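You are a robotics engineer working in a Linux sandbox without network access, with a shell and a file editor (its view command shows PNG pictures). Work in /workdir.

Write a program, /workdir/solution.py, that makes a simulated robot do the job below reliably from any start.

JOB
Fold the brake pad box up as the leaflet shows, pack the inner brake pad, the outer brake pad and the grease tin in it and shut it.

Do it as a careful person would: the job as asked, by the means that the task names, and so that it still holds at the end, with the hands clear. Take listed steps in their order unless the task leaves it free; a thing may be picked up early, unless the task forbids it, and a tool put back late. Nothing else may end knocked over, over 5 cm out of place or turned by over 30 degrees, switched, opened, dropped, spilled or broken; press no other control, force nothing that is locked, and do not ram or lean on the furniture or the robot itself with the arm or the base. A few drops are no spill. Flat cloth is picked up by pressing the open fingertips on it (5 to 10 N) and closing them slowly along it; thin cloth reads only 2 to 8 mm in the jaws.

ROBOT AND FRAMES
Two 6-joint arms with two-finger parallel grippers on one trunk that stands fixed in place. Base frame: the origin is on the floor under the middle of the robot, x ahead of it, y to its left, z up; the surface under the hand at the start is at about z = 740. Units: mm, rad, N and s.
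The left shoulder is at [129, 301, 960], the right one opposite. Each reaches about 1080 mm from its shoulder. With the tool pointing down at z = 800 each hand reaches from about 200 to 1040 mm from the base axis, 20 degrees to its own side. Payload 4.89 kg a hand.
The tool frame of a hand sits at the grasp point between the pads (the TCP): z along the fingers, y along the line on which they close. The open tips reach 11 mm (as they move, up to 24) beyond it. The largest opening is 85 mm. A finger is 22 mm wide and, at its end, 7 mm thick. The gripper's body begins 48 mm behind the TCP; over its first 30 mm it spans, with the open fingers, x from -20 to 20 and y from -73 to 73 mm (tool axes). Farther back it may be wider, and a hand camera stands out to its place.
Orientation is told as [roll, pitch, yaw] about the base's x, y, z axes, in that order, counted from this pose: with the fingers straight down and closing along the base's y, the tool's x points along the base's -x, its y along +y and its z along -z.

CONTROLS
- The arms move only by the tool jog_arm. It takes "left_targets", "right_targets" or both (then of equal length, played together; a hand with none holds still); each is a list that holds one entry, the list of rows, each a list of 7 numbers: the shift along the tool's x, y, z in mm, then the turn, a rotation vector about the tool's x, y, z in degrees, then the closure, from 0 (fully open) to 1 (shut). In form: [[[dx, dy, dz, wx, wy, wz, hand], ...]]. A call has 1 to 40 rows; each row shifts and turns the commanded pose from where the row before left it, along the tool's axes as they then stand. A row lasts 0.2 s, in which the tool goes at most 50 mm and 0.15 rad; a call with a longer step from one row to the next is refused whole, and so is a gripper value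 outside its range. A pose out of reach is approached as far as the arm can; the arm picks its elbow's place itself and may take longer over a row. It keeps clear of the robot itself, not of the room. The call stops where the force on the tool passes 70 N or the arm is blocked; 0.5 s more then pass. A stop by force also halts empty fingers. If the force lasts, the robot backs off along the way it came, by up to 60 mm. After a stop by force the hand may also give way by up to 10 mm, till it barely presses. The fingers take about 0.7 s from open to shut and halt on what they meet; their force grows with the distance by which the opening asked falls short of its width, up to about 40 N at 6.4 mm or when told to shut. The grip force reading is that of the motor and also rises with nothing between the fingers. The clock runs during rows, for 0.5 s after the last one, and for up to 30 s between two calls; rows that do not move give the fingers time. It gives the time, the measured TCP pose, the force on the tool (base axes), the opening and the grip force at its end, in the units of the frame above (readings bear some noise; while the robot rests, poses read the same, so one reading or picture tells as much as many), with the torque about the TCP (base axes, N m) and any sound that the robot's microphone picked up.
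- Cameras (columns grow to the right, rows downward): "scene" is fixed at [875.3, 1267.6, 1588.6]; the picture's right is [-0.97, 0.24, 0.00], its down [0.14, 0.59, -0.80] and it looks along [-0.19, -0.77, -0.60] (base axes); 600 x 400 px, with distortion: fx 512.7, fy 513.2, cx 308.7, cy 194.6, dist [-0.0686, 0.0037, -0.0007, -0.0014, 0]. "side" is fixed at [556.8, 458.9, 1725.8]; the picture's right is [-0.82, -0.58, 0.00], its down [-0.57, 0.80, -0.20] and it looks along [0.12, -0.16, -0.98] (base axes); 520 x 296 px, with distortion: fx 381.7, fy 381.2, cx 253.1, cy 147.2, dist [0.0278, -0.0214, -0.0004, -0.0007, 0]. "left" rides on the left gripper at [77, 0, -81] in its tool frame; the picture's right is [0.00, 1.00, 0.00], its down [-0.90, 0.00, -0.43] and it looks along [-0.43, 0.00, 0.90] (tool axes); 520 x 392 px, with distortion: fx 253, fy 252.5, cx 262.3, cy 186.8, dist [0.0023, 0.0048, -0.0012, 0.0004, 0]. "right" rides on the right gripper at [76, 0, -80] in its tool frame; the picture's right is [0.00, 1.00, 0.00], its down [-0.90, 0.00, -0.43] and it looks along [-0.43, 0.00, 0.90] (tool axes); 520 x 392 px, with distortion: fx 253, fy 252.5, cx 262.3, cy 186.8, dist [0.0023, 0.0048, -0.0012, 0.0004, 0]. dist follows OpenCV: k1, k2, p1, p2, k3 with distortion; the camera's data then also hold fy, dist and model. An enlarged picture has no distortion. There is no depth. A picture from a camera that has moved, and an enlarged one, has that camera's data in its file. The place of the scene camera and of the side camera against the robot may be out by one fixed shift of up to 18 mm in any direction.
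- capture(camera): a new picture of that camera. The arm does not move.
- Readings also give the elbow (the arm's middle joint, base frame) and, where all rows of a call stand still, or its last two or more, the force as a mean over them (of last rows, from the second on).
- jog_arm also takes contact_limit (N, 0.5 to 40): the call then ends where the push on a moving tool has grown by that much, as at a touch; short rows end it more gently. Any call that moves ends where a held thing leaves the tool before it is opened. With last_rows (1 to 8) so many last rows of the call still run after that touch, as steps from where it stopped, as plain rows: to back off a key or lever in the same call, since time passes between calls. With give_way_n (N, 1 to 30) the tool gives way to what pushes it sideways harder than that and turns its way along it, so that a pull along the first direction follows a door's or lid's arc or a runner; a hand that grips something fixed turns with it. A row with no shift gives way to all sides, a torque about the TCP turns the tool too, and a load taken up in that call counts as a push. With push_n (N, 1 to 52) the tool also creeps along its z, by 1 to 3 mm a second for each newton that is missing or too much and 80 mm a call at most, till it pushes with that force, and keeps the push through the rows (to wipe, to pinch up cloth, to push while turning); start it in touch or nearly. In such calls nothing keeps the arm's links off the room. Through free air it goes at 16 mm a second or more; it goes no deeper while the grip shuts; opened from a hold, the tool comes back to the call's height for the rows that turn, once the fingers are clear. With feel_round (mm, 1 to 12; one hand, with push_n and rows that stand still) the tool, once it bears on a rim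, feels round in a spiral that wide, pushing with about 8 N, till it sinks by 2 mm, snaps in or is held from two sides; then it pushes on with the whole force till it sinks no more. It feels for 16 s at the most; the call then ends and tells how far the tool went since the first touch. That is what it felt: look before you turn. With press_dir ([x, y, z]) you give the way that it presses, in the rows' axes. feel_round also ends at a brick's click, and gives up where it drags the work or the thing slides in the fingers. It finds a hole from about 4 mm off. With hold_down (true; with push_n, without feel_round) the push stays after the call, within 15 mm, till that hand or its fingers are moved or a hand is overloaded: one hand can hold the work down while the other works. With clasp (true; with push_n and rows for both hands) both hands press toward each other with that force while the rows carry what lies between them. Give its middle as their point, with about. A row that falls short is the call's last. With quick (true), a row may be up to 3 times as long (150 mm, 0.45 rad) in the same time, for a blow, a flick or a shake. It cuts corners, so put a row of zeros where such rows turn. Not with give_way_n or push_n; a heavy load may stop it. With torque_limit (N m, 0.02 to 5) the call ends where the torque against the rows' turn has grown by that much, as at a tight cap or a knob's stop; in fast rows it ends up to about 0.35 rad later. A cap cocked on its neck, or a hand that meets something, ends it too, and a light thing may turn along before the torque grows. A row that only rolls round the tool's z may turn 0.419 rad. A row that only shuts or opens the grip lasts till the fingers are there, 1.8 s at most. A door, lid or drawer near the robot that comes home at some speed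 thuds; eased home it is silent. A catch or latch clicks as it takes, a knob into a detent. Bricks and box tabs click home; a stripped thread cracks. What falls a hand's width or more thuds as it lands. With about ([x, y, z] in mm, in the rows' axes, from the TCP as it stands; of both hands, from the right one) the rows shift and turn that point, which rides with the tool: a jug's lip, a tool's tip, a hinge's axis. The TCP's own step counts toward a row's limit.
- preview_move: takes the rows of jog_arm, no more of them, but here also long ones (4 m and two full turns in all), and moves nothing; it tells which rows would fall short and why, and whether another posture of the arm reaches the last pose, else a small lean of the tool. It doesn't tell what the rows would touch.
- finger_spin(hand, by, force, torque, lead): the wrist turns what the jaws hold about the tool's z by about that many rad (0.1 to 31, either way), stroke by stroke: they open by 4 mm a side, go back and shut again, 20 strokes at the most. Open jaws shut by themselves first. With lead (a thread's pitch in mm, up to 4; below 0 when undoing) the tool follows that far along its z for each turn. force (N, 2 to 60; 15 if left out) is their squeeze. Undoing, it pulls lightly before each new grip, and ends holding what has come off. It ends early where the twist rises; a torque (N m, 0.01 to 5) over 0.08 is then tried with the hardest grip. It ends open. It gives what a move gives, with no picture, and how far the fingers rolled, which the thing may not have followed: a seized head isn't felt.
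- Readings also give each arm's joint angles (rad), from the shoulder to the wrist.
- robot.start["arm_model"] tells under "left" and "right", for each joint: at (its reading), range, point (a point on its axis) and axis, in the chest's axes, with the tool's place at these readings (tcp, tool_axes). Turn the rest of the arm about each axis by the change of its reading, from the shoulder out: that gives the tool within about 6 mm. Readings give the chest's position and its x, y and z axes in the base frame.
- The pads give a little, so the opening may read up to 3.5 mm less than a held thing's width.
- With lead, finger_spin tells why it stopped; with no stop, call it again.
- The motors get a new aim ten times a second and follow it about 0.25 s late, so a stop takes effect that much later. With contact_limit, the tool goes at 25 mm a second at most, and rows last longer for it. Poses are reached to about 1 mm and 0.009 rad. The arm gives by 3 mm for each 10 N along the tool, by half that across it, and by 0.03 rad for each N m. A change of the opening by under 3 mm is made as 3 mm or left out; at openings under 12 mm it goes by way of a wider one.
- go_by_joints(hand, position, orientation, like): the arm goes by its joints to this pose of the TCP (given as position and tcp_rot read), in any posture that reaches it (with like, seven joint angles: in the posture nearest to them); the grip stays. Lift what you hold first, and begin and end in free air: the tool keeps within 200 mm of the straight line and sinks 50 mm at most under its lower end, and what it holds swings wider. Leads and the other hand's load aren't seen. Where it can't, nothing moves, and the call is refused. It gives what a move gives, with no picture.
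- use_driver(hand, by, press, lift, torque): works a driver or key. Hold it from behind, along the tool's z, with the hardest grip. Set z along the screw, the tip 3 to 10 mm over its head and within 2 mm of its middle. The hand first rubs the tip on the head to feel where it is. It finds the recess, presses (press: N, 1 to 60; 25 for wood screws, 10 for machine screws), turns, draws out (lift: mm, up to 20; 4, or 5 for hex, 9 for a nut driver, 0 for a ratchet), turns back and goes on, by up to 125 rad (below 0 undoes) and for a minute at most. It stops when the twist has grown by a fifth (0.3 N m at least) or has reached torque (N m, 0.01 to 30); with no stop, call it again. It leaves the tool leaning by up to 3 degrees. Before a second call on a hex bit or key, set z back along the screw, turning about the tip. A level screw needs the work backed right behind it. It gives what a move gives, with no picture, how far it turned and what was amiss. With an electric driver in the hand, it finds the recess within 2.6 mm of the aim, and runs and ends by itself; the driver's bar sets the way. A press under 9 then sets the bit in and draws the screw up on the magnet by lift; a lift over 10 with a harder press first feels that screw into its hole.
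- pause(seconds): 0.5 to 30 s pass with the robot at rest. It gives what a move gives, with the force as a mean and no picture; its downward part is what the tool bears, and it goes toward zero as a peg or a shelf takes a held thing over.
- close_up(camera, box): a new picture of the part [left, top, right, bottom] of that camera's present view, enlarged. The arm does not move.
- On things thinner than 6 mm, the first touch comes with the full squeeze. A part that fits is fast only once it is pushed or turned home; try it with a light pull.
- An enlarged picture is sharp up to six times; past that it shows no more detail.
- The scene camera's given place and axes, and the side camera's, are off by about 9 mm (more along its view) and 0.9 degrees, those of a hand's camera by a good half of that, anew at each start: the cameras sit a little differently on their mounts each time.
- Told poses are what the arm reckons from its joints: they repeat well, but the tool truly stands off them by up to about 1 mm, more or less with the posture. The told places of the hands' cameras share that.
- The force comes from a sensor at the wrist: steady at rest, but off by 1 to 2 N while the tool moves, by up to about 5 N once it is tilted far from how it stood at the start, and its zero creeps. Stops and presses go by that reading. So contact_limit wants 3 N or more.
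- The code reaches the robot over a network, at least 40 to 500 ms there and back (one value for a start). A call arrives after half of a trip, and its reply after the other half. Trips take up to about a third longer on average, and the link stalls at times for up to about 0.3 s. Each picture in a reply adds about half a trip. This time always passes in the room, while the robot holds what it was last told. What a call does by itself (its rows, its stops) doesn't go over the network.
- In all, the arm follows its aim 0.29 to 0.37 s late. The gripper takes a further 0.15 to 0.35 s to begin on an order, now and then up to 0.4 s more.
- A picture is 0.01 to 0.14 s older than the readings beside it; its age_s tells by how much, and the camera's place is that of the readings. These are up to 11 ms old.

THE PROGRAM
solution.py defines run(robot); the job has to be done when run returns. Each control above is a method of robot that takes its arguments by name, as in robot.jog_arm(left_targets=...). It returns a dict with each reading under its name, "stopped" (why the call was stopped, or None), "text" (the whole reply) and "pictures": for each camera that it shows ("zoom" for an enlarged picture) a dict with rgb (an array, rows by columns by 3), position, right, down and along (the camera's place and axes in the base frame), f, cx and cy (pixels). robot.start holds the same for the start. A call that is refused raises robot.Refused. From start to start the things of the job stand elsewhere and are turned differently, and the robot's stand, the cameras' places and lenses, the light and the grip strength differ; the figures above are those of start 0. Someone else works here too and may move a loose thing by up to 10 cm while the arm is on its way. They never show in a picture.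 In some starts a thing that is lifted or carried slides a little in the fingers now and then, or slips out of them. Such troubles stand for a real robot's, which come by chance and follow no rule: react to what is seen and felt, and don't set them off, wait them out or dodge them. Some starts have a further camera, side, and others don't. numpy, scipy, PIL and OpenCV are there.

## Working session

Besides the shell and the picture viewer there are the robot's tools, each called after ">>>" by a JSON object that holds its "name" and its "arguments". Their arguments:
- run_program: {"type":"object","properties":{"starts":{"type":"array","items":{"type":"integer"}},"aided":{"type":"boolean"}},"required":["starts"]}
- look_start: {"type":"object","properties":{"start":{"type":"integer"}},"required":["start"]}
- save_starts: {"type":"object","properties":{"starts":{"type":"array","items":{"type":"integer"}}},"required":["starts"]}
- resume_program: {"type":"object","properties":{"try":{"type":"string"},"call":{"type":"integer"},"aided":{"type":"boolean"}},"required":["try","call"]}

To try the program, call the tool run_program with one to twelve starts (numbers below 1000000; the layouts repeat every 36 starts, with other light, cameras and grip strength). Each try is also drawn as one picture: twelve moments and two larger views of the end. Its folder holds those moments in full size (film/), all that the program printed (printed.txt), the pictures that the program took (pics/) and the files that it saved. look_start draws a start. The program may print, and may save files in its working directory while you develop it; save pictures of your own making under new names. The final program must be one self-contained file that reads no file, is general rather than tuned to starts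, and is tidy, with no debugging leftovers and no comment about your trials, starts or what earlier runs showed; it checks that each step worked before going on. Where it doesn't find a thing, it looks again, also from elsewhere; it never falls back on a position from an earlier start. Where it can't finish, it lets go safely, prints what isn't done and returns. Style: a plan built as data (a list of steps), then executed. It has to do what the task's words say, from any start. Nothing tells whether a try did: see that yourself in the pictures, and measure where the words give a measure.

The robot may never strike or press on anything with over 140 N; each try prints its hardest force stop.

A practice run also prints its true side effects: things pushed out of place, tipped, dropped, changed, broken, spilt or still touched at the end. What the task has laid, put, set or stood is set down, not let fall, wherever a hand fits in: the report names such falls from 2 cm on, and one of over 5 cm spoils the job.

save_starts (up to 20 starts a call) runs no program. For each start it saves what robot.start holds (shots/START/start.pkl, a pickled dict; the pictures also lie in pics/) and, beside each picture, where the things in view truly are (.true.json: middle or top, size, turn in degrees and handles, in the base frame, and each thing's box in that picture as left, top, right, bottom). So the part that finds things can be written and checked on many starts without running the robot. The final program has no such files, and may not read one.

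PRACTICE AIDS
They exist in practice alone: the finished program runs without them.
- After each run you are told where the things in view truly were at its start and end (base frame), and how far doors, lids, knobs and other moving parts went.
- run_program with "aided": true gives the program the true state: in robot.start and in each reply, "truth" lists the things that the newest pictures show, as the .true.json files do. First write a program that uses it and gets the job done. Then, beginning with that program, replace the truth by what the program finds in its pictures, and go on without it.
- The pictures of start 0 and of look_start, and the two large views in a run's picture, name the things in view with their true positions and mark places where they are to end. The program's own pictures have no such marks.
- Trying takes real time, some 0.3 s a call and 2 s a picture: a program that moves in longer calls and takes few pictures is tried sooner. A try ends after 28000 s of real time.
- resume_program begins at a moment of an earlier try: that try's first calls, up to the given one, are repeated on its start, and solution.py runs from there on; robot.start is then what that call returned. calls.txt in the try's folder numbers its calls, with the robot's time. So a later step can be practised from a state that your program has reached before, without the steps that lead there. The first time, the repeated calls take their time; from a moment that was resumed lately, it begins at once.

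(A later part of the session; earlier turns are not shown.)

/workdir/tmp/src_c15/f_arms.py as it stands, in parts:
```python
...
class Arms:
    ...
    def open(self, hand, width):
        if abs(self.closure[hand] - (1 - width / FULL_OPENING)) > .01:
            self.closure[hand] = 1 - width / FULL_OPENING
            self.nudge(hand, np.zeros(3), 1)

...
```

View /workdir/tmp/ends112.png

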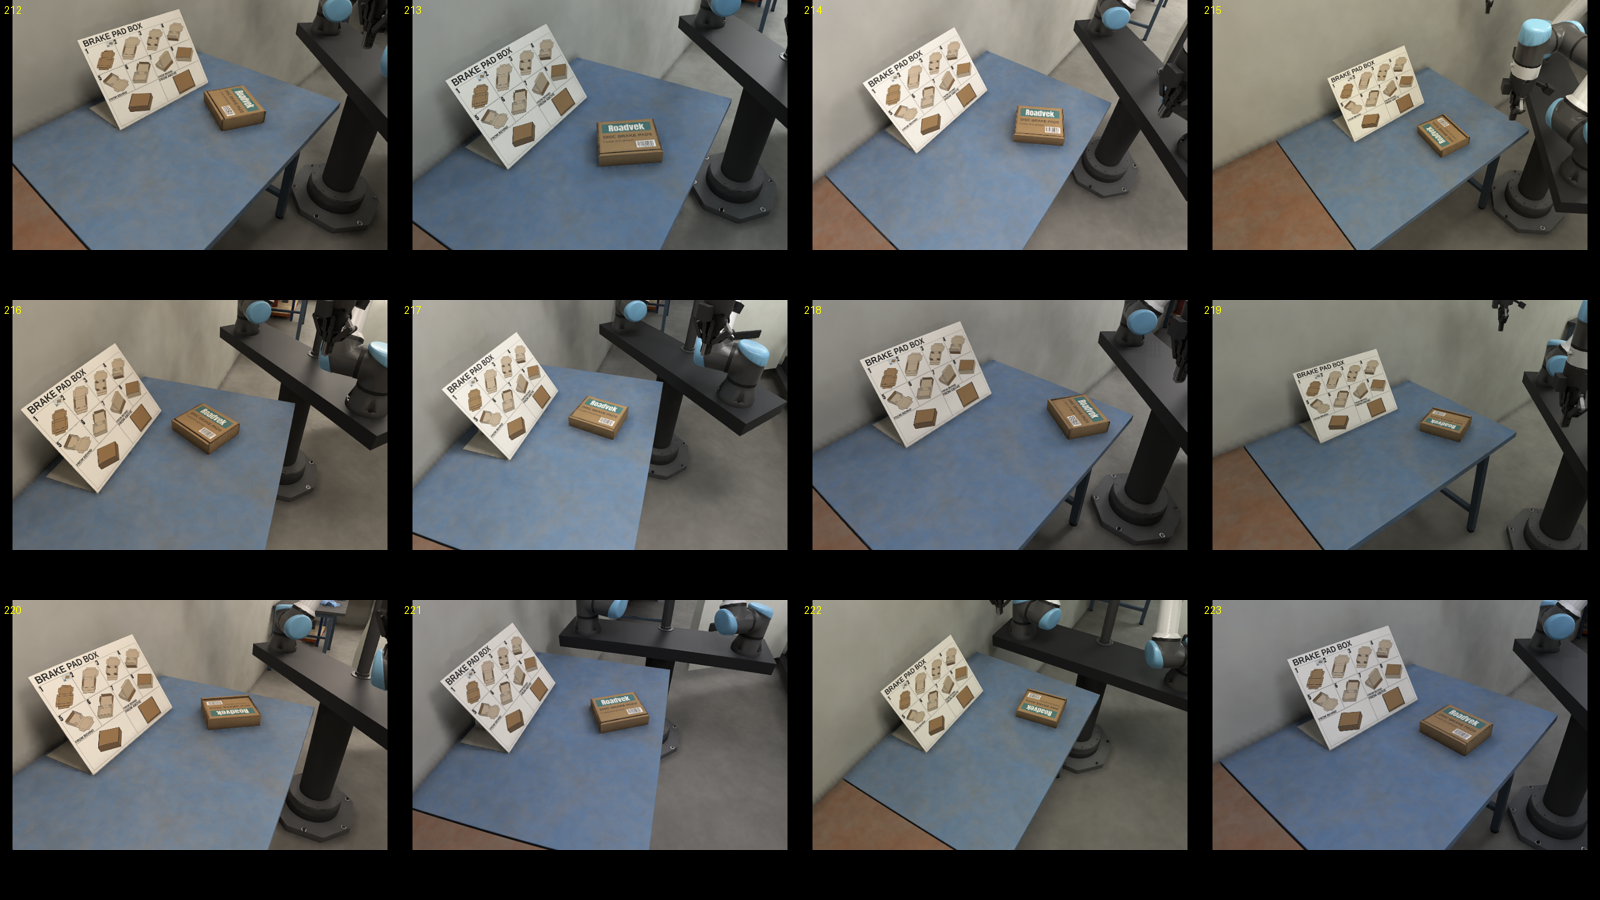

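```bash
cd /workdir; python3 - <<'E'
from PIL import Image, ImageDraw
import glob, numpy as np
c={212:(235,107),213:(230,140),214:(239,125),215:(243,135),216:(205,128),217:(198,116),218:(278,116),219:(245,125),220:(231,112),221:(219,112),222:(241,108),223:(255,128)}
W=Image.new('RGB',(4*400,3*340))
for i,s in enumerate(range(212,224)):
    f=sorted(glob.glob(f'runs/112_start{s}/film/*.png'))[-1]
    im=Image.open(f).convert('RGB')
    x,y=[v*1.6 for v in c[s]]
    t=im.crop((int(x-66),int(y-56),int(x+67),int(y+57))).resize((400,340),Image.LANCZOS)
    W.paste(t,(i%4*400,i//4*340)); ImageDraw.Draw(W).text((i%4*400+4,i//4*340+4),str(s),fill='yellow')
W.save('tmp/ends112z.png')
E
tail -60 runs/112_start215/calls.txt | cut -c1-220; ls runs/112_start215/pics | tail -30
```

```text
453 1203.4 s jog_arm
454 1205.5 s jog_arm
455 1207.2 s jog_arm
456 1209.1 s jog_arm
457 1213.8 s jog_arm
458 1214.1 s capture
459 1217.6 s jog_arm
460 1219.1 s jog_arm
461 1225.0 s jog_arm
462 1226.2 s pause
463 1228.1 s jog_arm
464 1230.2 s jog_arm
465 1232.7 s jog_arm
466 1233.1 s capture
467 1238.1 s jog_arm
468 1240.4 s jog_arm
469 1240.7 s capture
470 1243.0 s jog_arm
471 1243.2 s capture
472 1246.6 s jog_arm
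473 1250.3 s jog_arm
474 1251.8 s jog_arm
475 1254.5 s jog_arm
476 1259.5 s jog_arm
477 1261.0 s jog_arm
478 1262.7 s jog_arm
479 1262.9 s capture
480 1265.9 s jog_arm
481 1274.8 s jog_arm
482 1281.5 s jog_arm
483 1285.0 s jog_arm
484 1289.3 s jog_arm
485 1290.8 s jog_arm
486 1292.7 s jog_arm
487 1296.7 s jog_arm
488 1299.2 s jog_arm
489 1299.5 s capture
490 1304.8 s jog_arm
491 1308.6 s jog_arm
492 1308.9 s capture
493 1312.2 s jog_arm
494 1313.7 s jog_arm
495 1316.4 s jog_arm
496 1321.4 s jog_arm
497 1322.9 s jog_arm
498 1324.6 s jog_arm
499 1324.8 s capture
500 1327.8 s jog_arm
501 1336.7 s jog_arm
502 1343.4 s jog_arm
503 1347.0 s jog_arm
504 1352.4 s jog_arm
505 1354.5 s jog_arm
506 1356.0 s jog_arm
507 1362.7 s pause
508 1364.6 s jog_arm
509 1369.8 s jog_arm
510 1372.0 s jog_arm
511 1372.3 s capture
512 1376.5 s jog_arm
479_right.json
479_right.png
483_left.json
483_left.png
484_zoom.json
484_zoom.png
493_right.json
493_right.png
501_right.json
501_right.png
504_left.json
504_left.png
514_right.json
514_right.png
522_right.json
522_right.png
525_left.json
525_left.png
527_left.json
527_left.png
536_right.json
536_right.png
546_left.json
546_left.png
549_right.json
549_right.png
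556_right.json
556_right.png
569_right.json
569_right.png
```

View /workdir/tmp/ends112z.png

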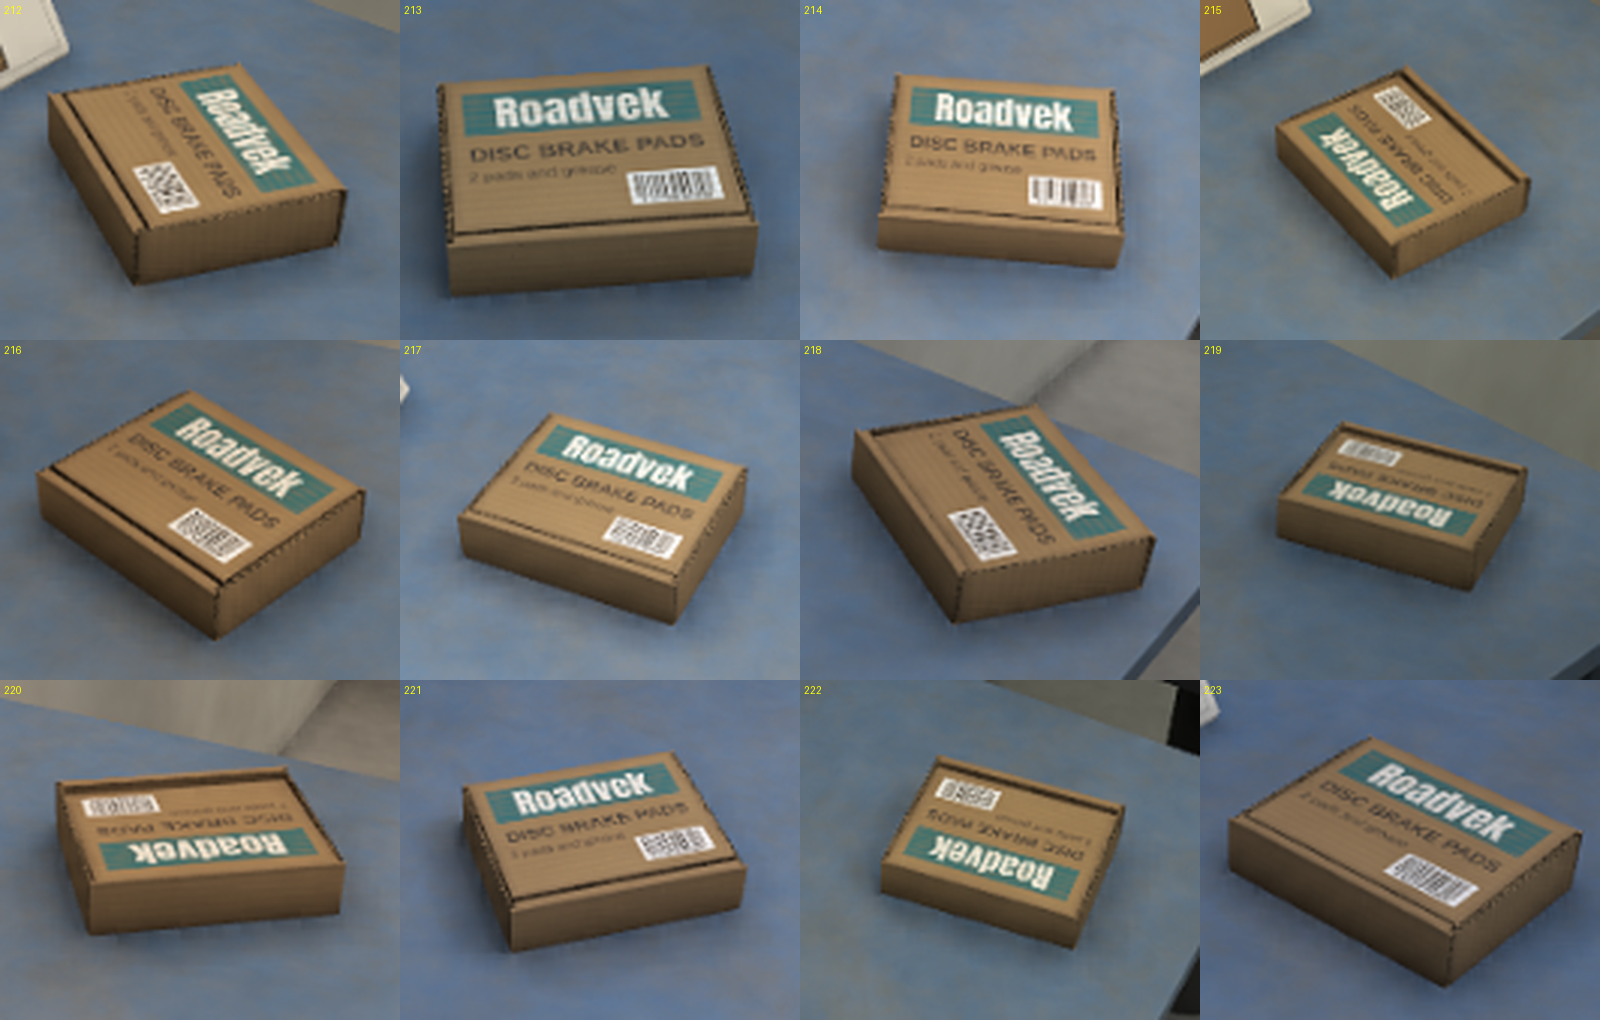

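>>> {"name": "run_program", "arguments": {"starts": [224,225,226,227,228,229,230,231,232,233,234,235]}}

```text
start 224: the program ran to its end; ended at 1247 s after 487 calls; force stops 0; side effects: none; picture: runs/113_start224/film.png
truly, at the start (base frame, mm): brake pad box middle [617.0, 322.0, 741.0], turned 137.0 degrees; inner brake pad middle [919.0, 344.0, 749.0], turned 117.0 degrees; brake pad box inside top [615.0, 320.0, 743.0], turned 137.0 degrees; outer brake pad middle [790.0, 198.0, 749.0], turned -151.0 degrees; grease tin middle [640.0, 67.0, 749.0], turned -125.0 degrees; brake pad box left lid wing middle [564.0, 113.0, 741.0], turned to 0.0 degrees (shut 90.0, open 0.0); brake pad box right front ear middle [600.0, 470.0, 741.0], turned to -0.0 degrees (shut 90.0, open 0.0); brake pad box lid flap middle [432.0, 122.0, 741.0], turned to 0.0 degrees (shut 90.0, open 0.0); brake pad box left back ear middle [635.0, 175.0, 741.0], turned to 0.0 degrees (shut 90.0, open 0.0); brake pad box right side middle [534.0, 398.0, 741.0], turned to 0.0 degrees (shut 90.0, open 0.0); brake pad box lid middle [490.0, 185.0, 741.0], turned to 0.0 degrees (shut 90.0, open 0.0); brake pad box wall top middle [699.0, 410.0, 741.0], turned to -0.0 degrees (shut 90.0, open 0.0); brake pad box inner wall middle [715.0, 428.0, 741.0], turned to 0.0 degrees (shut 90.0, open 0.0); brake pad box front wall middle [682.0, 392.0, 741.0], turned to -0.0 degrees (shut 90.0, open 0.0); brake pad box back wall middle [552.0, 251.0, 741.0], turned to -0.0 degrees (shut 90.0, open 0.0); brake pad box right back ear middle [469.0, 328.0, 741.0], turned to 0.0 degrees (shut 90.0, open 0.0)
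truly, at the end (base frame, mm): brake pad box middle [544.0, 257.0, 741.0], turned -177.0 degrees; inner brake pad middle [594.0, 258.0, 752.0], turned 93.0 degrees; brake pad box inside top [544.0, 255.0, 743.0], turned -177.0 degrees; outer brake pad middle [497.0, 251.0, 752.0], turned -84.0 degrees; grease tin middle [543.0, 256.0, 752.0], turned -152.0 degrees; brake pad box right front ear middle [476.0, 324.0, 763.0], turned to 89.6 degrees (shut 90.0, open 0.0); brake pad box wall top middle [540.0, 328.0, 785.0], turned to 89.6 degrees (shut 90.0, open 0.0); brake pad box lid flap middle [541.0, 319.0, 768.0], turned to 86.8 degrees (shut 90.0, open 0.0); brake pad box front wall middle [540.0, 331.0, 763.0], turned to 89.3 degrees (shut 90.0, open 0.0); brake pad box inner wall middle [540.0, 324.0, 763.0], turned to 89.5 degrees (shut 90.0, open 0.0); brake pad box right lid wing middle [459.0, 247.0, 769.0], turned to 94.1 degrees (shut 90.0, open 0.0); brake pad box right side middle [453.0, 251.0, 763.0], turned to 90.9 degrees (shut 90.0, open 0.0); brake pad box lid middle [545.0, 249.0, 785.0], turned to 92.5 degrees (shut 90.0, open 0.0); brake pad box left front ear middle [604.0, 331.0, 763.0], turned to 89.6 degrees (shut 90.0, open 0.0); brake pad box right back ear middle [482.0, 182.0, 762.0], turned to 89.4 degrees (shut 90.0, open 0.0)
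truly, parts that move: brake pad box left lid wing turns from 90 (shut) to 0 (open) degrees: 0 at the start, 0 to 172 on the way, 91.5 at the end; brake pad box right front ear turns from 90 (shut) to 0 (open) degrees: -0 at the start, -78.9 to 155.8 on the way, 89.6 at the end; brake pad box lid flap turns from 90 (shut) to 0 (open) degrees: 0 at the start, 0 to 96.1 on the way, 86.8 at the end; brake pad box left back ear turns from 90 (shut) to 0 (open) degrees: 0 at the start, -78.9 to 156.3 on the way, 89.4 at the end; brake pad box right side turns from 90 (shut) to 0 (open) degrees: 0 at the start, 0 to 161 on the way, 90.9 at the end; brake pad box lid turns from 90 (shut) to 0 (open) degrees: 0 at the start, -0.2 to 92.5 on the way, 92.5 at the end; brake pad box wall top turns from 90 (shut) to 0 (open) degrees: -0 at the start, -0 to 98.8 on the way, 89.6 at the end; brake pad box inner wall turns from 90 (shut) to 0 (open) degrees: 0 at the start, 0 to 99.2 on the way, 89.5 at the end
The box is folded, packed and shut.

start 225: the program ran to its end; ended at 1367 s after 551 calls; force stops 0; side effects: none; picture: runs/113_start225/film.png
truly, at the start (base frame, mm): brake pad box middle [744.0, -22.0, 741.0], turned 86.0 degrees; inner brake pad middle [900.0, -346.0, 749.0], turned -100.0 degrees; brake pad box inside top [743.0, -22.0, 743.0], turned 86.0 degrees; outer brake pad middle [756.0, -250.0, 749.0], turned -111.0 degrees; grease tin middle [460.0, -225.0, 749.0], turned 19.0 degrees; brake pad box right lid wing middle [563.0, 94.0, 741.0], turned to 0.0 degrees (shut 90.0, open 0.0); box leaflet middle [617.0, -447.0, 873.0], turned 175.0 degrees; brake pad box right back ear middle [658.0, 97.0, 741.0], turned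 to 0.0 degrees (shut 90.0, open 0.0); brake pad box lid middle [559.0, -9.0, 741.0], turned to 0.0 degrees (shut 90.0, open 0.0); brake pad box lid flap middle [473.0, -3.0, 741.0], turned to 0.0 degrees (shut 90.0, open 0.0); brake pad box back wall middle [649.0, -15.0, 741.0], turned to -0.0 degrees (shut 90.0, open 0.0); brake pad box right side middle [753.0, 91.0, 741.0], turned to 0.0 degrees (shut 90.0, open 0.0); brake pad box left lid wing middle [549.0, -112.0, 741.0], turned to 0.0 degrees (shut 90.0, open 0.0); brake pad box left back ear middle [642.0, -128.0, 741.0], turned to 0.0 degrees (shut 90.0, open 0.0); brake pad box right front ear middle [850.0, 83.0, 741.0], turned to -0.0 degrees (shut 90.0, open 0.0); brake pad box left side middle [736.0, -135.0, 741.0], turned to 0.0 degrees (shut 90.0, open 0.0)
truly, at the end (base frame, mm): brake pad box middle [660.0, -54.0, 741.0], turned 112.0 degrees; inner brake pad middle [678.0, -100.0, 752.0], turned -156.0 degrees; brake pad box inside top [658.0, -55.0, 743.0], turned 112.0 degrees; outer brake pad middle [637.0, -11.0, 752.0], turned -157.0 degrees; grease tin middle [657.0, -55.0, 752.0], turned 116.0 degrees; box leaflet middle [617.0, -447.0, 873.0], turned 175.0 degrees
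truly, parts that move: brake pad box right lid wing turns from 90 (shut) to 0 (open) degrees: 0 at the start, 0 to 172 on the way, 94.3 at the end; brake pad box right back ear turns from 90 (shut) to 0 (open) degrees: 0 at the start, -78.9 to 156.7 on the way, 89.4 at the end; brake pad box lid turns from 90 (shut) to 0 (open) degrees: 0 at the start, -0.3 to 94.1 on the way, 94.1 at the end; brake pad box lid flap turns from 90 (shut) to 0 (open) degrees: 0 at the start, 0 to 95.3 on the way, 85.4 at the end; brake pad box back wall turns from 90 (shut) to 0 (open) degrees: -0 at the start, -0.3 to 90.6 on the way, 87.2 at the end; brake pad box right side turns from 90 (shut) to 0 (open) degrees: 0 at the start, 0 to 161 on the way, 91.1 at the end; brake pad box left lid wing turns from 90 (shut) to 0 (open) degrees: 0 at the start, 0 to 172 on the way, 91.9 at the end; brake pad box left back ear turns from 90 (shut) to 0 (open) degrees: 0 at the start, -78.9 to 157.4 on the way, 89.4 at the end
The box is folded, packed and shut.

start 226: the program ran to its end; ended at 1283 s after 510 calls; force stops 0; side effects: none; picture: runs/113_start226/film.png
truly, at the start (base frame, mm): brake pad box middle [724.0, -54.0, 741.0], turned 91.0 degrees; inner brake pad middle [915.0, -284.0, 749.0], turned -2.0 degrees; brake pad box inside top [722.0, -54.0, 743.0], turned 91.0 degrees; outer brake pad middle [705.0, -301.0, 749.0], turned -43.0 degrees; grease tin middle [577.0, -296.0, 749.0], turned 173.0 degrees; box leaflet middle [727.0, -484.0, 873.0], turned 180.0 degrees; brake pad box right lid wing middle [532.0, 44.0, 741.0], turned to 0.0 degrees (shut 90.0, open 0.0); brake pad box right back ear middle [626.0, 56.0, 741.0], turned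 to 0.0 degrees (shut 90.0, open 0.0); brake pad box lid middle [537.0, -59.0, 741.0], turned to 0.0 degrees (shut 90.0, open 0.0); brake pad box back wall middle [628.0, -57.0, 741.0], turned to -0.0 degrees (shut 90.0, open 0.0); brake pad box right side middle [721.0, 59.0, 741.0], turned to 0.0 degrees (shut 90.0, open 0.0); brake pad box lid flap middle [451.0, -61.0, 741.0], turned to 0.0 degrees (shut 90.0, open 0.0); brake pad box left back ear middle [631.0, -169.0, 741.0], turned to 0.0 degrees (shut 90.0, open 0.0); brake pad box left lid wing middle [537.0, -162.0, 741.0], turned to 0.0 degrees (shut 90.0, open 0.0); brake pad box left side middle [726.0, -168.0, 741.0], turned to 0.0 degrees (shut 90.0, open 0.0); brake pad box right front ear middle [819.0, 61.0, 741.0], turned to -0.0 degrees (shut 90.0, open 0.0)
truly, at the end (base frame, mm): brake pad box middle [679.0, -72.0, 741.0], turned 119.0 degrees; inner brake pad middle [697.0, -118.0, 752.0], turned 29.0 degrees; brake pad box inside top [677.0, -73.0, 743.0], turned 119.0 degrees; outer brake pad middle [653.0, -31.0, 752.0], turned 29.0 degrees; grease tin middle [675.0, -72.0, 752.0], turned -158.0 degrees
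truly, parts that move: brake pad box right lid wing turns from 90 (shut) to 0 (open) degrees: 0 at the start, 0 to 172 on the way, 93.5 at the end; brake pad box right back ear turns from 90 (shut) to 0 (open) degrees: 0 at the start, -78.9 to 157.3 on the way, 89.4 at the end; brake pad box lid turns from 90 (shut) to 0 (open) degrees: 0 at the start, -0.2 to 93.5 on the way, 93.5 at the end; brake pad box back wall turns from 90 (shut) to 0 (open) degrees: -0 at the start, -0.3 to 90.6 on the way, 87.1 at the end; brake pad box right side turns from 90 (shut) to 0 (open) degrees: 0 at the start, 0 to 161 on the way, 90.8 at the end; brake pad box lid flap turns from 90 (shut) to 0 (open) degrees: 0 at the start, 0 to 95.8 on the way, 86 at the end; brake pad box left back ear turns from 90 (shut) to 0 (open) degrees: 0 at the start, -78.9 to 157.2 on the way, 89.4 at the end; brake pad box left lid wing turns from 90 (shut) to 0 (open) degrees: 0 at the start, 0 to 172 on the way, 93.4 at the end
The box is folded, packed and shut.

start 227: the program ran to its end; ended at 1321 s after 529 calls; force stops 0; side effects: none; picture: runs/113_start227/film.png
truly, at the start (base frame, mm): brake pad box middle [678.0, 478.0, 741.0], turned 100.0 degrees; inner brake pad middle [901.0, 339.0, 749.0], turned -68.0 degrees; brake pad box inside top [676.0, 478.0, 743.0], turned 100.0 degrees; outer brake pad middle [825.0, 248.0, 749.0], turned -98.0 degrees; grease tin middle [593.0, 237.0, 749.0], turned -80.0 degrees; brake pad box lid flap middle [410.0, 430.0, 741.0], turned to 0.0 degrees (shut 90.0, open 0.0); brake pad box lid middle [495.0, 445.0, 741.0], turned to -0.0 degrees (shut 90.0, open 0.0); brake pad box left lid wing middle [510.0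, 343.0, 741.0], turned to 0.0 degrees (shut 90.0, open 0.0); brake pad box right lid wing middle [474.0, 547.0, 741.0], turned to 0.0 degrees (shut 90.0, open 0.0); brake pad box back wall middle [584.0, 461.0, 741.0], turned to -0.0 degrees (shut 90.0, open 0.0); brake pad box left back ear middle [604.0, 350.0, 741.0], turned to 0.0 degrees (shut 90.0, open 0.0); brake pad box right back ear middle [565.0, 573.0, 741.0], turned to 0.0 degrees (shut 90.0, open 0.0); box leaflet middle [927.0, 102.0, 873.0], turned -135.0 degrees; brake pad box left side middle [698.0, 367.0, 741.0], turned to 0.0 degrees (shut 90.0, open 0.0); brake pad box right side middle [658.0, 589.0, 741.0], turned to 0.0 degrees (shut 90.0, open 0.0)
truly, at the end (base frame, mm): brake pad box middle [483.0, 131.0, 741.0], turned 92.0 degrees; inner brake pad middle [482.0, 83.0, 752.0], turned 2.0 degrees; brake pad box inside top [481.0, 131.0, 743.0], turned 92.0 degrees; outer brake pad middle [477.0, 180.0, 752.0], turned 3.0 degrees; grease tin middle [479.0, 131.0, 752.0], turned -79.0 degrees; brake pad box right lid wing middle [474.0, 217.0, 766.0], turned to 93.0 degrees (shut 90.0, open 0.0); brake pad box right side middle [479.0, 222.0, 763.0], turned to 90.4 degrees (shut 90.0, open 0.0); brake pad box right back ear middle [409.0, 195.0, 763.0], turned to 89.4 degrees (shut 90.0, open 0.0)
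truly, parts that move: brake pad box lid flap turns from 90 (shut) to 0 (open) degrees: 0 at the start, 0 to 94.9 on the way, 84.6 at the end; brake pad box lid turns from 90 (shut) to 0 (open) degrees: -0 at the start, -0.2 to 94.9 on the way, 94.9 at the end; brake pad box left lid wing turns from 90 (shut) to 0 (open) degrees: 0 at the start, 0 to 172 on the way, 94.2 at the end; brake pad box right lid wing turns from 90 (shut) to 0 (open) degrees: 0 at the start, 0 to 172 on the way, 93 at the end; brake pad box back wall turns from 90 (shut) to 0 (open) degrees: -0 at the start, -0.3 to 90.6 on the way, 87.2 at the end; brake pad box left back ear turns from 90 (shut) to 0 (open) degrees: 0 at the start, -78.9 to 157.6 on the way, 89.4 at the end; brake pad box right back ear turns from 90 (shut) to 0 (open) degrees: 0 at the start, -78.9 to 156.7 on the way, 89.4 at the end; brake pad box left side turns from 90 (shut) to 0 (open) degrees: 0 at the start, 0 to 160.9 on the way, 91.2 at the end
pack the inner brake pad: stopped in row 10 (left hand): the held thing left the tool; the commanded pose is now the measured one
The box is folded, packed and shut.

start 228: the program ran to its end; ended at 1592 s after 556 calls; force stops 0; side effects: none; picture: runs/113_start228/film.png
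truly, at the start (base frame, mm): brake pad box middle [743.0, -85.0, 741.0], turned -94.0 degrees; inner brake pad middle [1016.0, -345.0, 749.0], turned -151.0 degrees; brake pad box inside top [745.0, -85.0, 743.0], turned -94.0 degrees; outer brake pad middle [616.0, -292.0, 749.0], turned -134.0 degrees; grease tin middle [763.0, -297.0, 749.0], turned 149.0 degrees; brake pad box left front ear middle [653.0, 35.0, 741.0], turned to -0.0 degrees (shut 90.0, open 0.0); brake pad box inner wall middle [598.0, -75.0, 741.0], turned to 0.0 degrees (shut 90.0, open 0.0); brake pad box wall top middle [622.0, -76.0, 741.0], turned to -0.0 degrees (shut 90.0, open 0.0); brake pad box front wall middle [647.0, -78.0, 741.0], turned to -0.0 degrees (shut 90.0, open 0.0); brake pad box left side middle [751.0, 28.0, 741.0], turned to 0.0 degrees (shut 90.0, open 0.0); box leaflet middle [727.0, -484.0, 873.0], turned 180.0 degrees; brake pad box left back ear middle [846.0, 21.0, 741.0], turned to 0.0 degrees (shut 90.0, open 0.0); brake pad box right front ear middle [637.0, -191.0, 741.0], turned to -0.0 degrees (shut 90.0, open 0.0); brake pad box back wall middle [838.0, -92.0, 741.0], turned to -0.0 degrees (shut 90.0, open 0.0); brake pad box right side middle [735.0, -198.0, 741.0], turned to 0.0 degrees (shut 90.0, open 0.0)
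truly, at the end (base frame, mm): brake pad box middle [580.0, -80.0, 741.0], turned -108.0 degrees; inner brake pad middle [601.0, -35.0, 752.0], turned 161.0 degrees; brake pad box inside top [582.0, -80.0, 743.0], turned -108.0 degrees; outer brake pad middle [570.0, -127.0, 752.0], turned 162.0 degrees; grease tin middle [584.0, -79.0, 752.0], turned 163.0 degrees; brake pad box right side middle [552.0, -167.0, 763.0], turned to 90.6 degrees (shut 90.0, open 0.0); brake pad box right lid wing middle [558.0, -162.0, 767.0], turned to 95.5 degrees (shut 90.0, open 0.0); brake pad box right front ear middle [493.0, -119.0, 763.0], turned to 89.6 degrees (shut 90.0, open 0.0)
truly, parts that move: brake pad box left front ear turns from 90 (shut) to 0 (open) degrees: -0 at the start, -78.9 to 157.1 on the way, 89.6 at the end; brake pad box inner wall turns from 90 (shut) to 0 (open) degrees: 0 at the start, 0 to 98.4 on the way, 90.3 at the end; brake pad box wall top turns from 90 (shut) to 0 (open) degrees: -0 at the start, -0 to 99 on the way, 88.8 at the end; brake pad box front wall turns from 90 (shut) to 0 (open) degrees: -0 at the start, -0.1 to 90.7 on the way, 89.3 at the end; brake pad box left side turns from 90 (shut) to 0 (open) degrees: 0 at the start, -0.4 to 161 on the way, 91.3 at the end; brake pad box left back ear turns from 90 (shut) to 0 (open) degrees: 0 at the start, -78.9 to 157.2 on the way, 89.4 at the end; brake pad box right front ear turns from 90 (shut) to 0 (open) degrees: -0 at the start, -78.9 to 157 on the way, 89.6 at the end; brake pad box back wall turns from 90 (shut) to 0 (open) degrees: -0 at the start, -0.4 to 90.6 on the way, 87.1 at the end
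pack the inner brake pad: the right hand came down at the wrong height
The box is folded, packed and shut.

start 229: the program ran to its end; ended at 1318 s after 540 calls; force stops 0; side effects: none; picture: runs/113_start229/film.png
truly, at the start (base frame, mm): brake pad box middle [845.0, -110.0, 741.0], turned 54.0 degrees; inner brake pad middle [810.0, -348.0, 749.0], turned -6.0 degrees; brake pad box inside top [844.0, -109.0, 743.0], turned 54.0 degrees; outer brake pad middle [605.0, -348.0, 749.0], turned -28.0 degrees; grease tin middle [471.0, -256.0, 749.0], turned -102.0 degrees; box leaflet middle [702.0, -527.0, 873.0], turned -179.0 degrees; brake pad box lid flap middle [624.0, 48.0, 741.0], turned to 0.0 degrees (shut 90.0, open 0.0); brake pad box lid middle [694.0, -2.0, 741.0], turned to -0.0 degrees (shut 90.0, open 0.0); brake pad box left lid wing middle [631.0, -84.0, 741.0], turned to 0.0 degrees (shut 90.0, open 0.0); brake pad box right lid wing middle [751.0, 84.0, 741.0], turned to 0.0 degrees (shut 90.0, open 0.0); brake pad box back wall middle [767.0, -54.0, 741.0], turned to -0.0 degrees (shut 90.0, open 0.0); brake pad box left back ear middle [702.0, -147.0, 741.0], turned to 0.0 degrees (shut 90.0, open 0.0); brake pad box right back ear middle [834.0, 37.0, 741.0], turned to 0.0 degrees (shut 90.0, open 0.0); brake pad box left side middle [779.0, -202.0, 741.0], turned to 0.0 degrees (shut 90.0, open 0.0); brake pad box left front ear middle [859.0, -259.0, 741.0], turned to -0.0 degrees (shut 90.0, open 0.0)
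truly, at the end (base frame, mm): brake pad box middle [589.0, -207.0, 741.0], turned 52.0 degrees; inner brake pad middle [559.0, -245.0, 752.0], turned -38.0 degrees; brake pad box inside top [588.0, -206.0, 743.0], turned 52.0 degrees; outer brake pad middle [616.0, -165.0, 752.0], turned -38.0 degrees; grease tin middle [587.0, -206.0, 752.0], turned -109.0 degrees; brake pad box left lid wing middle [533.0, -272.0, 765.0], turned to 93.5 degrees (shut 90.0, open 0.0); brake pad box left side middle [534.0, -279.0, 763.0], turned to 90.7 degrees (shut 90.0, open 0.0); brake pad box left back ear middle [492.0, -216.0, 763.0], turned to 89.4 degrees (shut 90.0, open 0.0); brake pad box left front ear middle [606.0, -301.0, 763.0], turned to 89.6 degrees (shut 90.0, open 0.0); brake pad box lid middle [584.0, -203.0, 782.0], turned to 95.1 degrees (shut 90.0, open 0.0); brake pad box back wall middle [530.0, -161.0, 763.0], turned to 87.3 degrees (shut 90.0, open 0.0); brake pad box wall top middle [646.0, -250.0, 785.0], turned to 89.4 degrees (shut 90.0, open 0.0); brake pad box inner wall middle [643.0, -248.0, 763.0], turned to 89.7 degrees (shut 90.0, open 0.0); brake pad box lid flap middle [639.0, -245.0, 762.0], turned to 84.4 degrees (shut 90.0, open 0.0); brake pad box front wall middle [648.0, -252.0, 763.0], turned to 89.3 degrees (shut 90.0, open 0.0)
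truly, parts that move: brake pad box lid flap turns from 90 (shut) to 0 (open) degrees: 0 at the start, 0 to 95.1 on the way, 84.4 at the end; brake pad box lid turns from 90 (shut) to 0 (open) degrees: -0 at the start, -0.2 to 95.1 on the way, 95.1 at the end; brake pad box left lid wing turns from 90 (shut) to 0 (open) degrees: 0 at the start, 0 to 172 on the way, 93.5 at the end; brake pad box right lid wing turns from 90 (shut) to 0 (open) degrees: 0 at the start, 0 to 172 on the way, 96.3 at the end; brake pad box back wall turns from 90 (shut) to 0 (open) degrees: -0 at the start, -0.3 to 90.6 on the way, 87.3 at the end; brake pad box left back ear turns from 90 (shut) to 0 (open) degrees: 0 at the start, -78.9 to 157.1 on the way, 89.4 at the end; brake pad box right back ear turns from 90 (shut) to 0 (open) degrees: 0 at the start, -78.9 to 158.3 on the way, 89.4 at the end; brake pad box left side turns from 90 (shut) to 0 (open) degrees: 0 at the start, 0 to 161.1 on the way, 90.7 at the end
The box is folded, packed and shut.

start 230: the program ran to its end; ended at 1425 s after 525 calls; force stops 0; side effects: none; picture: runs/113_start230/film.png
truly, at the start (base frame, mm): brake pad box middle [735.0, 261.0, 741.0], turned 114.0 degrees; inner brake pad middle [1042.0, 326.0, 749.0], turned 94.0 degrees; brake pad box inside top [734.0, 261.0, 743.0], turned 114.0 degrees; outer brake pad middle [716.0, 15.0, 749.0], turned -137.0 degrees; grease tin middle [658.0, -99.0, 749.0], turned 144.0 degrees; brake pad box right side middle [689.0, 365.0, 741.0], turned to 0.0 degrees (shut 90.0, open 0.0); brake pad box right back ear middle [602.0, 326.0, 741.0], turned to 0.0 degrees (shut 90.0, open 0.0); brake pad box right front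 ear middle [778.0, 404.0, 741.0], turned to -0.0 degrees (shut 90.0, open 0.0); brake pad box right lid wing middle [520.0, 278.0, 741.0], turned to 0.0 degrees (shut 90.0, open 0.0); brake pad box left lid wing middle [605.0, 90.0, 741.0], turned to 0.0 degrees (shut 90.0, open 0.0); brake pad box back wall middle [648.0, 222.0, 741.0], turned to -0.0 degrees (shut 90.0, open 0.0); brake pad box lid flap middle [487.0, 150.0, 741.0], turned to 0.0 degrees (shut 90.0, open 0.0); brake pad box left back ear middle [694.0, 119.0, 741.0], turned to 0.0 degrees (shut 90.0, open 0.0); brake pad box front wall middle [823.0, 300.0, 741.0], turned to -0.0 degrees (shut 90.0, open 0.0); brake pad box wall top middle [845.0, 310.0, 741.0], turned to -0.0 degrees (shut 90.0, open 0.0); brake pad box lid middle [565.0, 185.0, 741.0], turned to 0.0 degrees (shut 90.0, open 0.0)
truly, at the end (base frame, mm): brake pad box middle [659.0, 126.0, 741.0], turned 125.0 degrees; inner brake pad middle [685.0, 84.0, 752.0], turned 35.0 degrees; brake pad box inside top [657.0, 125.0, 743.0], turned 125.0 degrees; outer brake pad middle [629.0, 164.0, 752.0], turned -144.0 degrees; grease tin middle [656.0, 125.0, 752.0], turned 179.0 degrees
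truly, parts that move: brake pad box right side turns from 90 (shut) to 0 (open) degrees: 0 at the start, 0 to 161.2 on the way, 91.3 at the end; brake pad box right back ear turns from 90 (shut) to 0 (open) degrees: 0 at the start, -78.9 to 157.6 on the way, 89.4 at the end; brake pad box right front ear turns from 90 (shut) to 0 (open) degrees: -0 at the start, -78.9 to 155.6 on the way, 89.6 at the end; brake pad box right lid wing turns from 90 (shut) to 0 (open) degrees: 0 at the start, 0 to 172 on the way, 94.9 at the end; brake pad box left lid wing turns from 90 (shut) to 0 (open) degrees: 0 at the start, 0 to 172 on the way, 95.3 at the end; brake pad box back wall turns from 90 (shut) to 0 (open) degrees: -0 at the start, -0.3 to 90.6 on the way, 87.2 at the end; brake pad box lid flap turns from 90 (shut) to 0 (open) degrees: 0 at the start, 0 to 95.8 on the way, 85.3 at the end; brake pad box left back ear turns from 90 (shut) to 0 (open) degrees: 0 at the start, -78.9 to 158.3 on the way, 89.4 at the end
The box is folded, packed and shut.

start 231: the program ran to its end; ended at 1317 s after 486 calls; force stops 0; side effects: none; picture: runs/113_start231/film.png
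truly, at the start (base frame, mm): brake pad box middle [668.0, 269.0, 741.0], turned 145.0 degrees; inner brake pad middle [912.0, 292.0, 749.0], turned -51.0 degrees; brake pad box inside top [667.0, 268.0, 743.0], turned 145.0 degrees; outer brake pad middle [1003.0, 392.0, 749.0], turned 23.0 degrees; grease tin middle [679.0, -12.0, 749.0], turned 9.0 degrees; brake pad box lid flap middle [511.0, 47.0, 741.0], turned to 0.0 degrees (shut 90.0, open 0.0); brake pad box left lid wing middle [643.0, 55.0, 741.0], turned to 0.0 degrees (shut 90.0, open 0.0); brake pad box lid middle [561.0, 117.0, 741.0], turned to 0.0 degrees (shut 90.0, open 0.0); brake pad box right front ear middle [632.0, 414.0, 741.0], turned to -0.0 degrees (shut 90.0, open 0.0); brake pad box right side middle [576.0, 334.0, 741.0], turned to 0.0 degrees (shut 90.0, open 0.0); brake pad box left back ear middle [705.0, 126.0, 741.0], turned to 0.0 degrees (shut 90.0, open 0.0); brake pad box right lid wing middle [475.0, 174.0, 741.0], turned to 0.0 degrees (shut 90.0, open 0.0); brake pad box right back ear middle [521.0, 256.0, 741.0], turned to 0.0 degrees (shut 90.0, open 0.0); brake pad box back wall middle [613.0, 191.0, 741.0], turned to -0.0 degrees (shut 90.0, open 0.0); brake pad box front wall middle [723.0, 347.0, 741.0], turned to -0.0 degrees (shut 90.0, open 0.0); brake pad box wall top middle [738.0, 367.0, 741.0], turned to -0.0 degrees (shut 90.0, open 0.0)
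truly, at the end (base frame, mm): brake pad box middle [577.0, 207.0, 741.0], turned 172.0 degrees; inner brake pad middle [624.0, 197.0, 752.0], turned -99.0 degrees; brake pad box inside top [577.0, 206.0, 743.0], turned 172.0 degrees; outer brake pad middle [527.0, 211.0, 752.0], turned 82.0 degrees; grease tin middle [575.0, 205.0, 752.0], turned -29.0 degrees; brake pad box right front ear middle [523.0, 287.0, 763.0], turned to 89.5 degrees (shut 90.0, open 0.0); brake pad box wall top middle [587.0, 278.0, 785.0], turned to 88.2 degrees (shut 90.0, open 0.0); brake pad box right side middle [486.0, 220.0, 763.0], turned to 90.3 degrees (shut 90.0, open 0.0); brake pad box right lid wing middle [491.0, 215.0, 767.0], turned to 95.0 degrees (shut 90.0, open 0.0); brake pad box front wall middle [587.0, 281.0, 763.0], turned to 89.3 degrees (shut 90.0, open 0.0); brake pad box inner wall middle [586.0, 274.0, 764.0], turned to 90.8 degrees (shut 90.0, open 0.0); brake pad box lid flap middle [586.0, 269.0, 765.0], turned to 85.6 degrees (shut 90.0, open 0.0)
truly, parts that move: brake pad box lid flap turns from 90 (shut) to 0 (open) degrees: 0 at the start, 0 to 95.6 on the way, 85.6 at the end; brake pad box left lid wing turns from 90 (shut) to 0 (open) degrees: 0 at the start, 0 to 172 on the way, 93.7 at the end; brake pad box lid turns from 90 (shut) to 0 (open) degrees: 0 at the start, -0.3 to 93.9 on the way, 93.9 at the end; brake pad box right front ear turns from 90 (shut) to 0 (open) degrees: -0 at the start, -77.8 to 157.4 on the way, 89.5 at the end; brake pad box right side turns from 90 (shut) to 0 (open) degrees: 0 at the start, 0 to 160.4 on the way, 90.3 at the end; brake pad box left back ear turns from 90 (shut) to 0 (open) degrees: 0 at the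 start, -78.9 to 156.2 on the way, 89.4 at the end; brake pad box right lid wing turns from 90 (shut) to 0 (open) degrees: 0 at the start, 0 to 172 on the way, 95 at the end; brake pad box right back ear turns from 90 (shut) to 0 (open) degrees: 0 at the start, -77.8 to 155.1 on the way, 89.4 at the end
The box is folded, packed and shut.

start 232: the program ran to its end; ended at 1325 s after 532 calls; force stops 0; side effects: none; picture: runs/113_start232/film.png
truly, at the start (base frame, mm): brake pad box middle [695.0, 360.0, 741.0], turned -56.0 degrees; inner brake pad middle [991.0, 360.0, 749.0], turned -78.0 degrees; brake pad box inside top [697.0, 361.0, 743.0], turned -56.0 degrees; outer brake pad middle [868.0, 212.0, 749.0], turned 118.0 degrees; grease tin middle [602.0, 103.0, 749.0], turned -29.0 degrees; brake pad box left front ear middle [551.0, 399.0, 741.0], turned to -0.0 degrees (shut 90.0, open 0.0); brake pad box left side middle [632.0, 454.0, 741.0], turned to 0.0 degrees (shut 90.0, open 0.0); brake pad box left back ear middle [711.0, 507.0, 741.0], turned to 0.0 degrees (shut 90.0, open 0.0); brake pad box front wall middle [616.0, 307.0, 741.0], turned to -0.0 degrees (shut 90.0, open 0.0); brake pad box wall top middle [595.0, 293.0, 741.0], turned to -0.0 degrees (shut 90.0, open 0.0); brake pad box inner wall middle [575.0, 279.0, 741.0], turned to 0.0 degrees (shut 90.0, open 0.0); brake pad box back wall middle [775.0, 414.0, 741.0], turned to -0.0 degrees (shut 90.0, open 0.0); brake pad box left lid wing middle [794.0, 552.0, 741.0], turned to 0.0 degrees (shut 90.0, open 0.0); brake pad box right front ear middle [677.0, 212.0, 741.0], turned to -0.0 degrees (shut 90.0, open 0.0); brake pad box right side middle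 [758.0, 266.0, 741.0], turned to 0.0 degrees (shut 90.0, open 0.0); brake pad box lid middle [850.0, 464.0, 741.0], turned to 0.0 degrees (shut 90.0, open 0.0)
truly, at the end (base frame, mm): brake pad box middle [566.0, 173.0, 741.0], turned -56.0 degrees; inner brake pad middle [541.0, 216.0, 752.0], turned -146.0 degrees; brake pad box inside top [568.0, 174.0, 743.0], turned -56.0 degrees; outer brake pad middle [593.0, 133.0, 752.0], turned 34.0 degrees; grease tin middle [567.0, 172.0, 752.0], turned -25.0 degrees; brake pad box left side middle [515.0, 248.0, 763.0], turned to 91.3 degrees (shut 90.0, open 0.0); brake pad box left lid wing middle [522.0, 246.0, 765.0], turned to 95.2 degrees (shut 90.0, open 0.0); brake pad box left back ear middle [588.0, 268.0, 762.0], turned to 89.4 degrees (shut 90.0, open 0.0); brake pad box left front ear middle [472.0, 186.0, 762.0], turned to 89.6 degrees (shut 90.0, open 0.0)
truly, parts that move: brake pad box left front ear turns from 90 (shut) to 0 (open) degrees: -0 at the start, -78.9 to 156.8 on the way, 89.6 at the end; brake pad box left side turns from 90 (shut) to 0 (open) degrees: 0 at the start, 0 to 161.2 on the way, 91.3 at the end; brake pad box left back ear turns from 90 (shut) to 0 (open) degrees: 0 at the start, -78.9 to 157.1 on the way, 89.4 at the end; brake pad box front wall turns from 90 (shut) to 0 (open) degrees: -0 at the start, -0.1 to 90.7 on the way, 89.3 at the end; brake pad box wall top turns from 90 (shut) to 0 (open) degrees: -0 at the start, -0 to 99.1 on the way, 88.7 at the end; brake pad box inner wall turns from 90 (shut) to 0 (open) degrees: 0 at the start, 0 to 99.6 on the way, 90.4 at the end; brake pad box back wall turns from 90 (shut) to 0 (open) degrees: -0 at the start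, -0.2 to 90.6 on the way, 87.3 at the end; brake pad box left lid wing turns from 90 (shut) to 0 (open) degrees: 0 at the start, 0 to 172 on the way, 95.2 at the end
The box is folded, packed and shut.

start 233: the program ran to its end; ended at 1386 s after 537 calls; force stops 0; side effects: none; picture: runs/113_start233/film.png
truly, at the start (base frame, mm): brake pad box middle [715.0, 361.0, 741.0], turned 144.0 degrees; inner brake pad middle [1007.0, 308.0, 749.0], turned 5.0 degrees; brake pad box inside top [714.0, 360.0, 743.0], turned 144.0 degrees; outer brake pad middle [778.0, 76.0, 749.0], turned 62.0 degrees; grease tin middle [641.0, -10.0, 749.0], turned -85.0 degrees; brake pad box right side middle [623.0, 427.0, 741.0], turned to 0.0 degrees (shut 90.0, open 0.0); brake pad box right back ear middle [568.0, 350.0, 741.0], turned to 0.0 degrees (shut 90.0, open 0.0); brake pad box right front ear middle [680.0, 507.0, 741.0], turned to -0.0 degrees (shut 90.0, open 0.0); brake pad box right lid wing middle [521.0, 268.0, 741.0], turned to 0.0 degrees (shut 90.0, open 0.0); brake pad box lid flap middle [557.0, 140.0, 741.0], turned to 0.0 degrees (shut 90.0, open 0.0); brake pad box back wall middle [659.0, 283.0, 741.0], turned to -0.0 degrees (shut 90.0, open 0.0); brake pad box front wall middle [771.0, 439.0, 741.0], turned to -0.0 degrees (shut 90.0, open 0.0); brake pad box left lid wing middle [689.0, 147.0, 741.0], turned to 0.0 degrees (shut 90.0, open 0.0); brake pad box lid middle [607.0, 210.0, 741.0], turned to 0.0 degrees (shut 90.0, open 0.0); brake pad box wall top middle [786.0, 459.0, 741.0], turned to -0.0 degrees (shut 90.0, open 0.0); brake pad box inner wall middle [800.0, 479.0, 741.0], turned to 0.0 degrees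 (shut 90.0, open 0.0)
truly, at the end (base frame, mm): brake pad box middle [605.0, 186.0, 741.0], turned 131.0 degrees; inner brake pad middle [635.0, 145.0, 752.0], turned 42.0 degrees; brake pad box inside top [603.0, 184.0, 743.0], turned 131.0 degrees; outer brake pad middle [570.0, 220.0, 752.0], turned 43.0 degrees; grease tin middle [600.0, 184.0, 752.0], turned -74.0 degrees; brake pad box right side middle [544.0, 254.0, 763.0], turned to 90.9 degrees (shut 90.0, open 0.0); brake pad box right lid wing middle [544.0, 247.0, 767.0], turned to 93.6 degrees (shut 90.0, open 0.0); brake pad box right front ear middle [616.0, 281.0, 763.0], turned to 89.6 degrees (shut 90.0, open 0.0); brake pad box right back ear middle [507.0, 189.0, 762.0], turned to 89.4 degrees (shut 90.0, open 0.0)
truly, parts that move: brake pad box right side turns from 90 (shut) to 0 (open) degrees: 0 at the start, 0 to 161 on the way, 90.9 at the end; brake pad box right back ear turns from 90 (shut) to 0 (open) degrees: 0 at the start, -78.9 to 157.7 on the way, 89.4 at the end; brake pad box right front ear turns from 90 (shut) to 0 (open) degrees: -0 at the start, -78.9 to 155.2 on the way, 89.6 at the end; brake pad box right lid wing turns from 90 (shut) to 0 (open) degrees: 0 at the start, 0 to 172 on the way, 93.6 at the end; brake pad box lid flap turns from 90 (shut) to 0 (open) degrees: 0 at the start, 0 to 95.5 on the way, 85.8 at the end; brake pad box back wall turns from 90 (shut) to 0 (open) degrees: -0 at the start, -0.3 to 90.6 on the way, 87.1 at the end; brake pad box front wall turns from 90 (shut) to 0 (open) degrees: -0 at the start, -0.1 to 90.6 on the way, 89.3 at the end; brake pad box left lid wing turns from 90 (shut) to 0 (open) degrees: 0 at the start, 0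 to 172 on the way, 94.4 at the end
pack the inner brake pad: stopped in row 6 (left hand): the held thing left the tool; the commanded pose is now the measured one
The box is folded, packed and shut.

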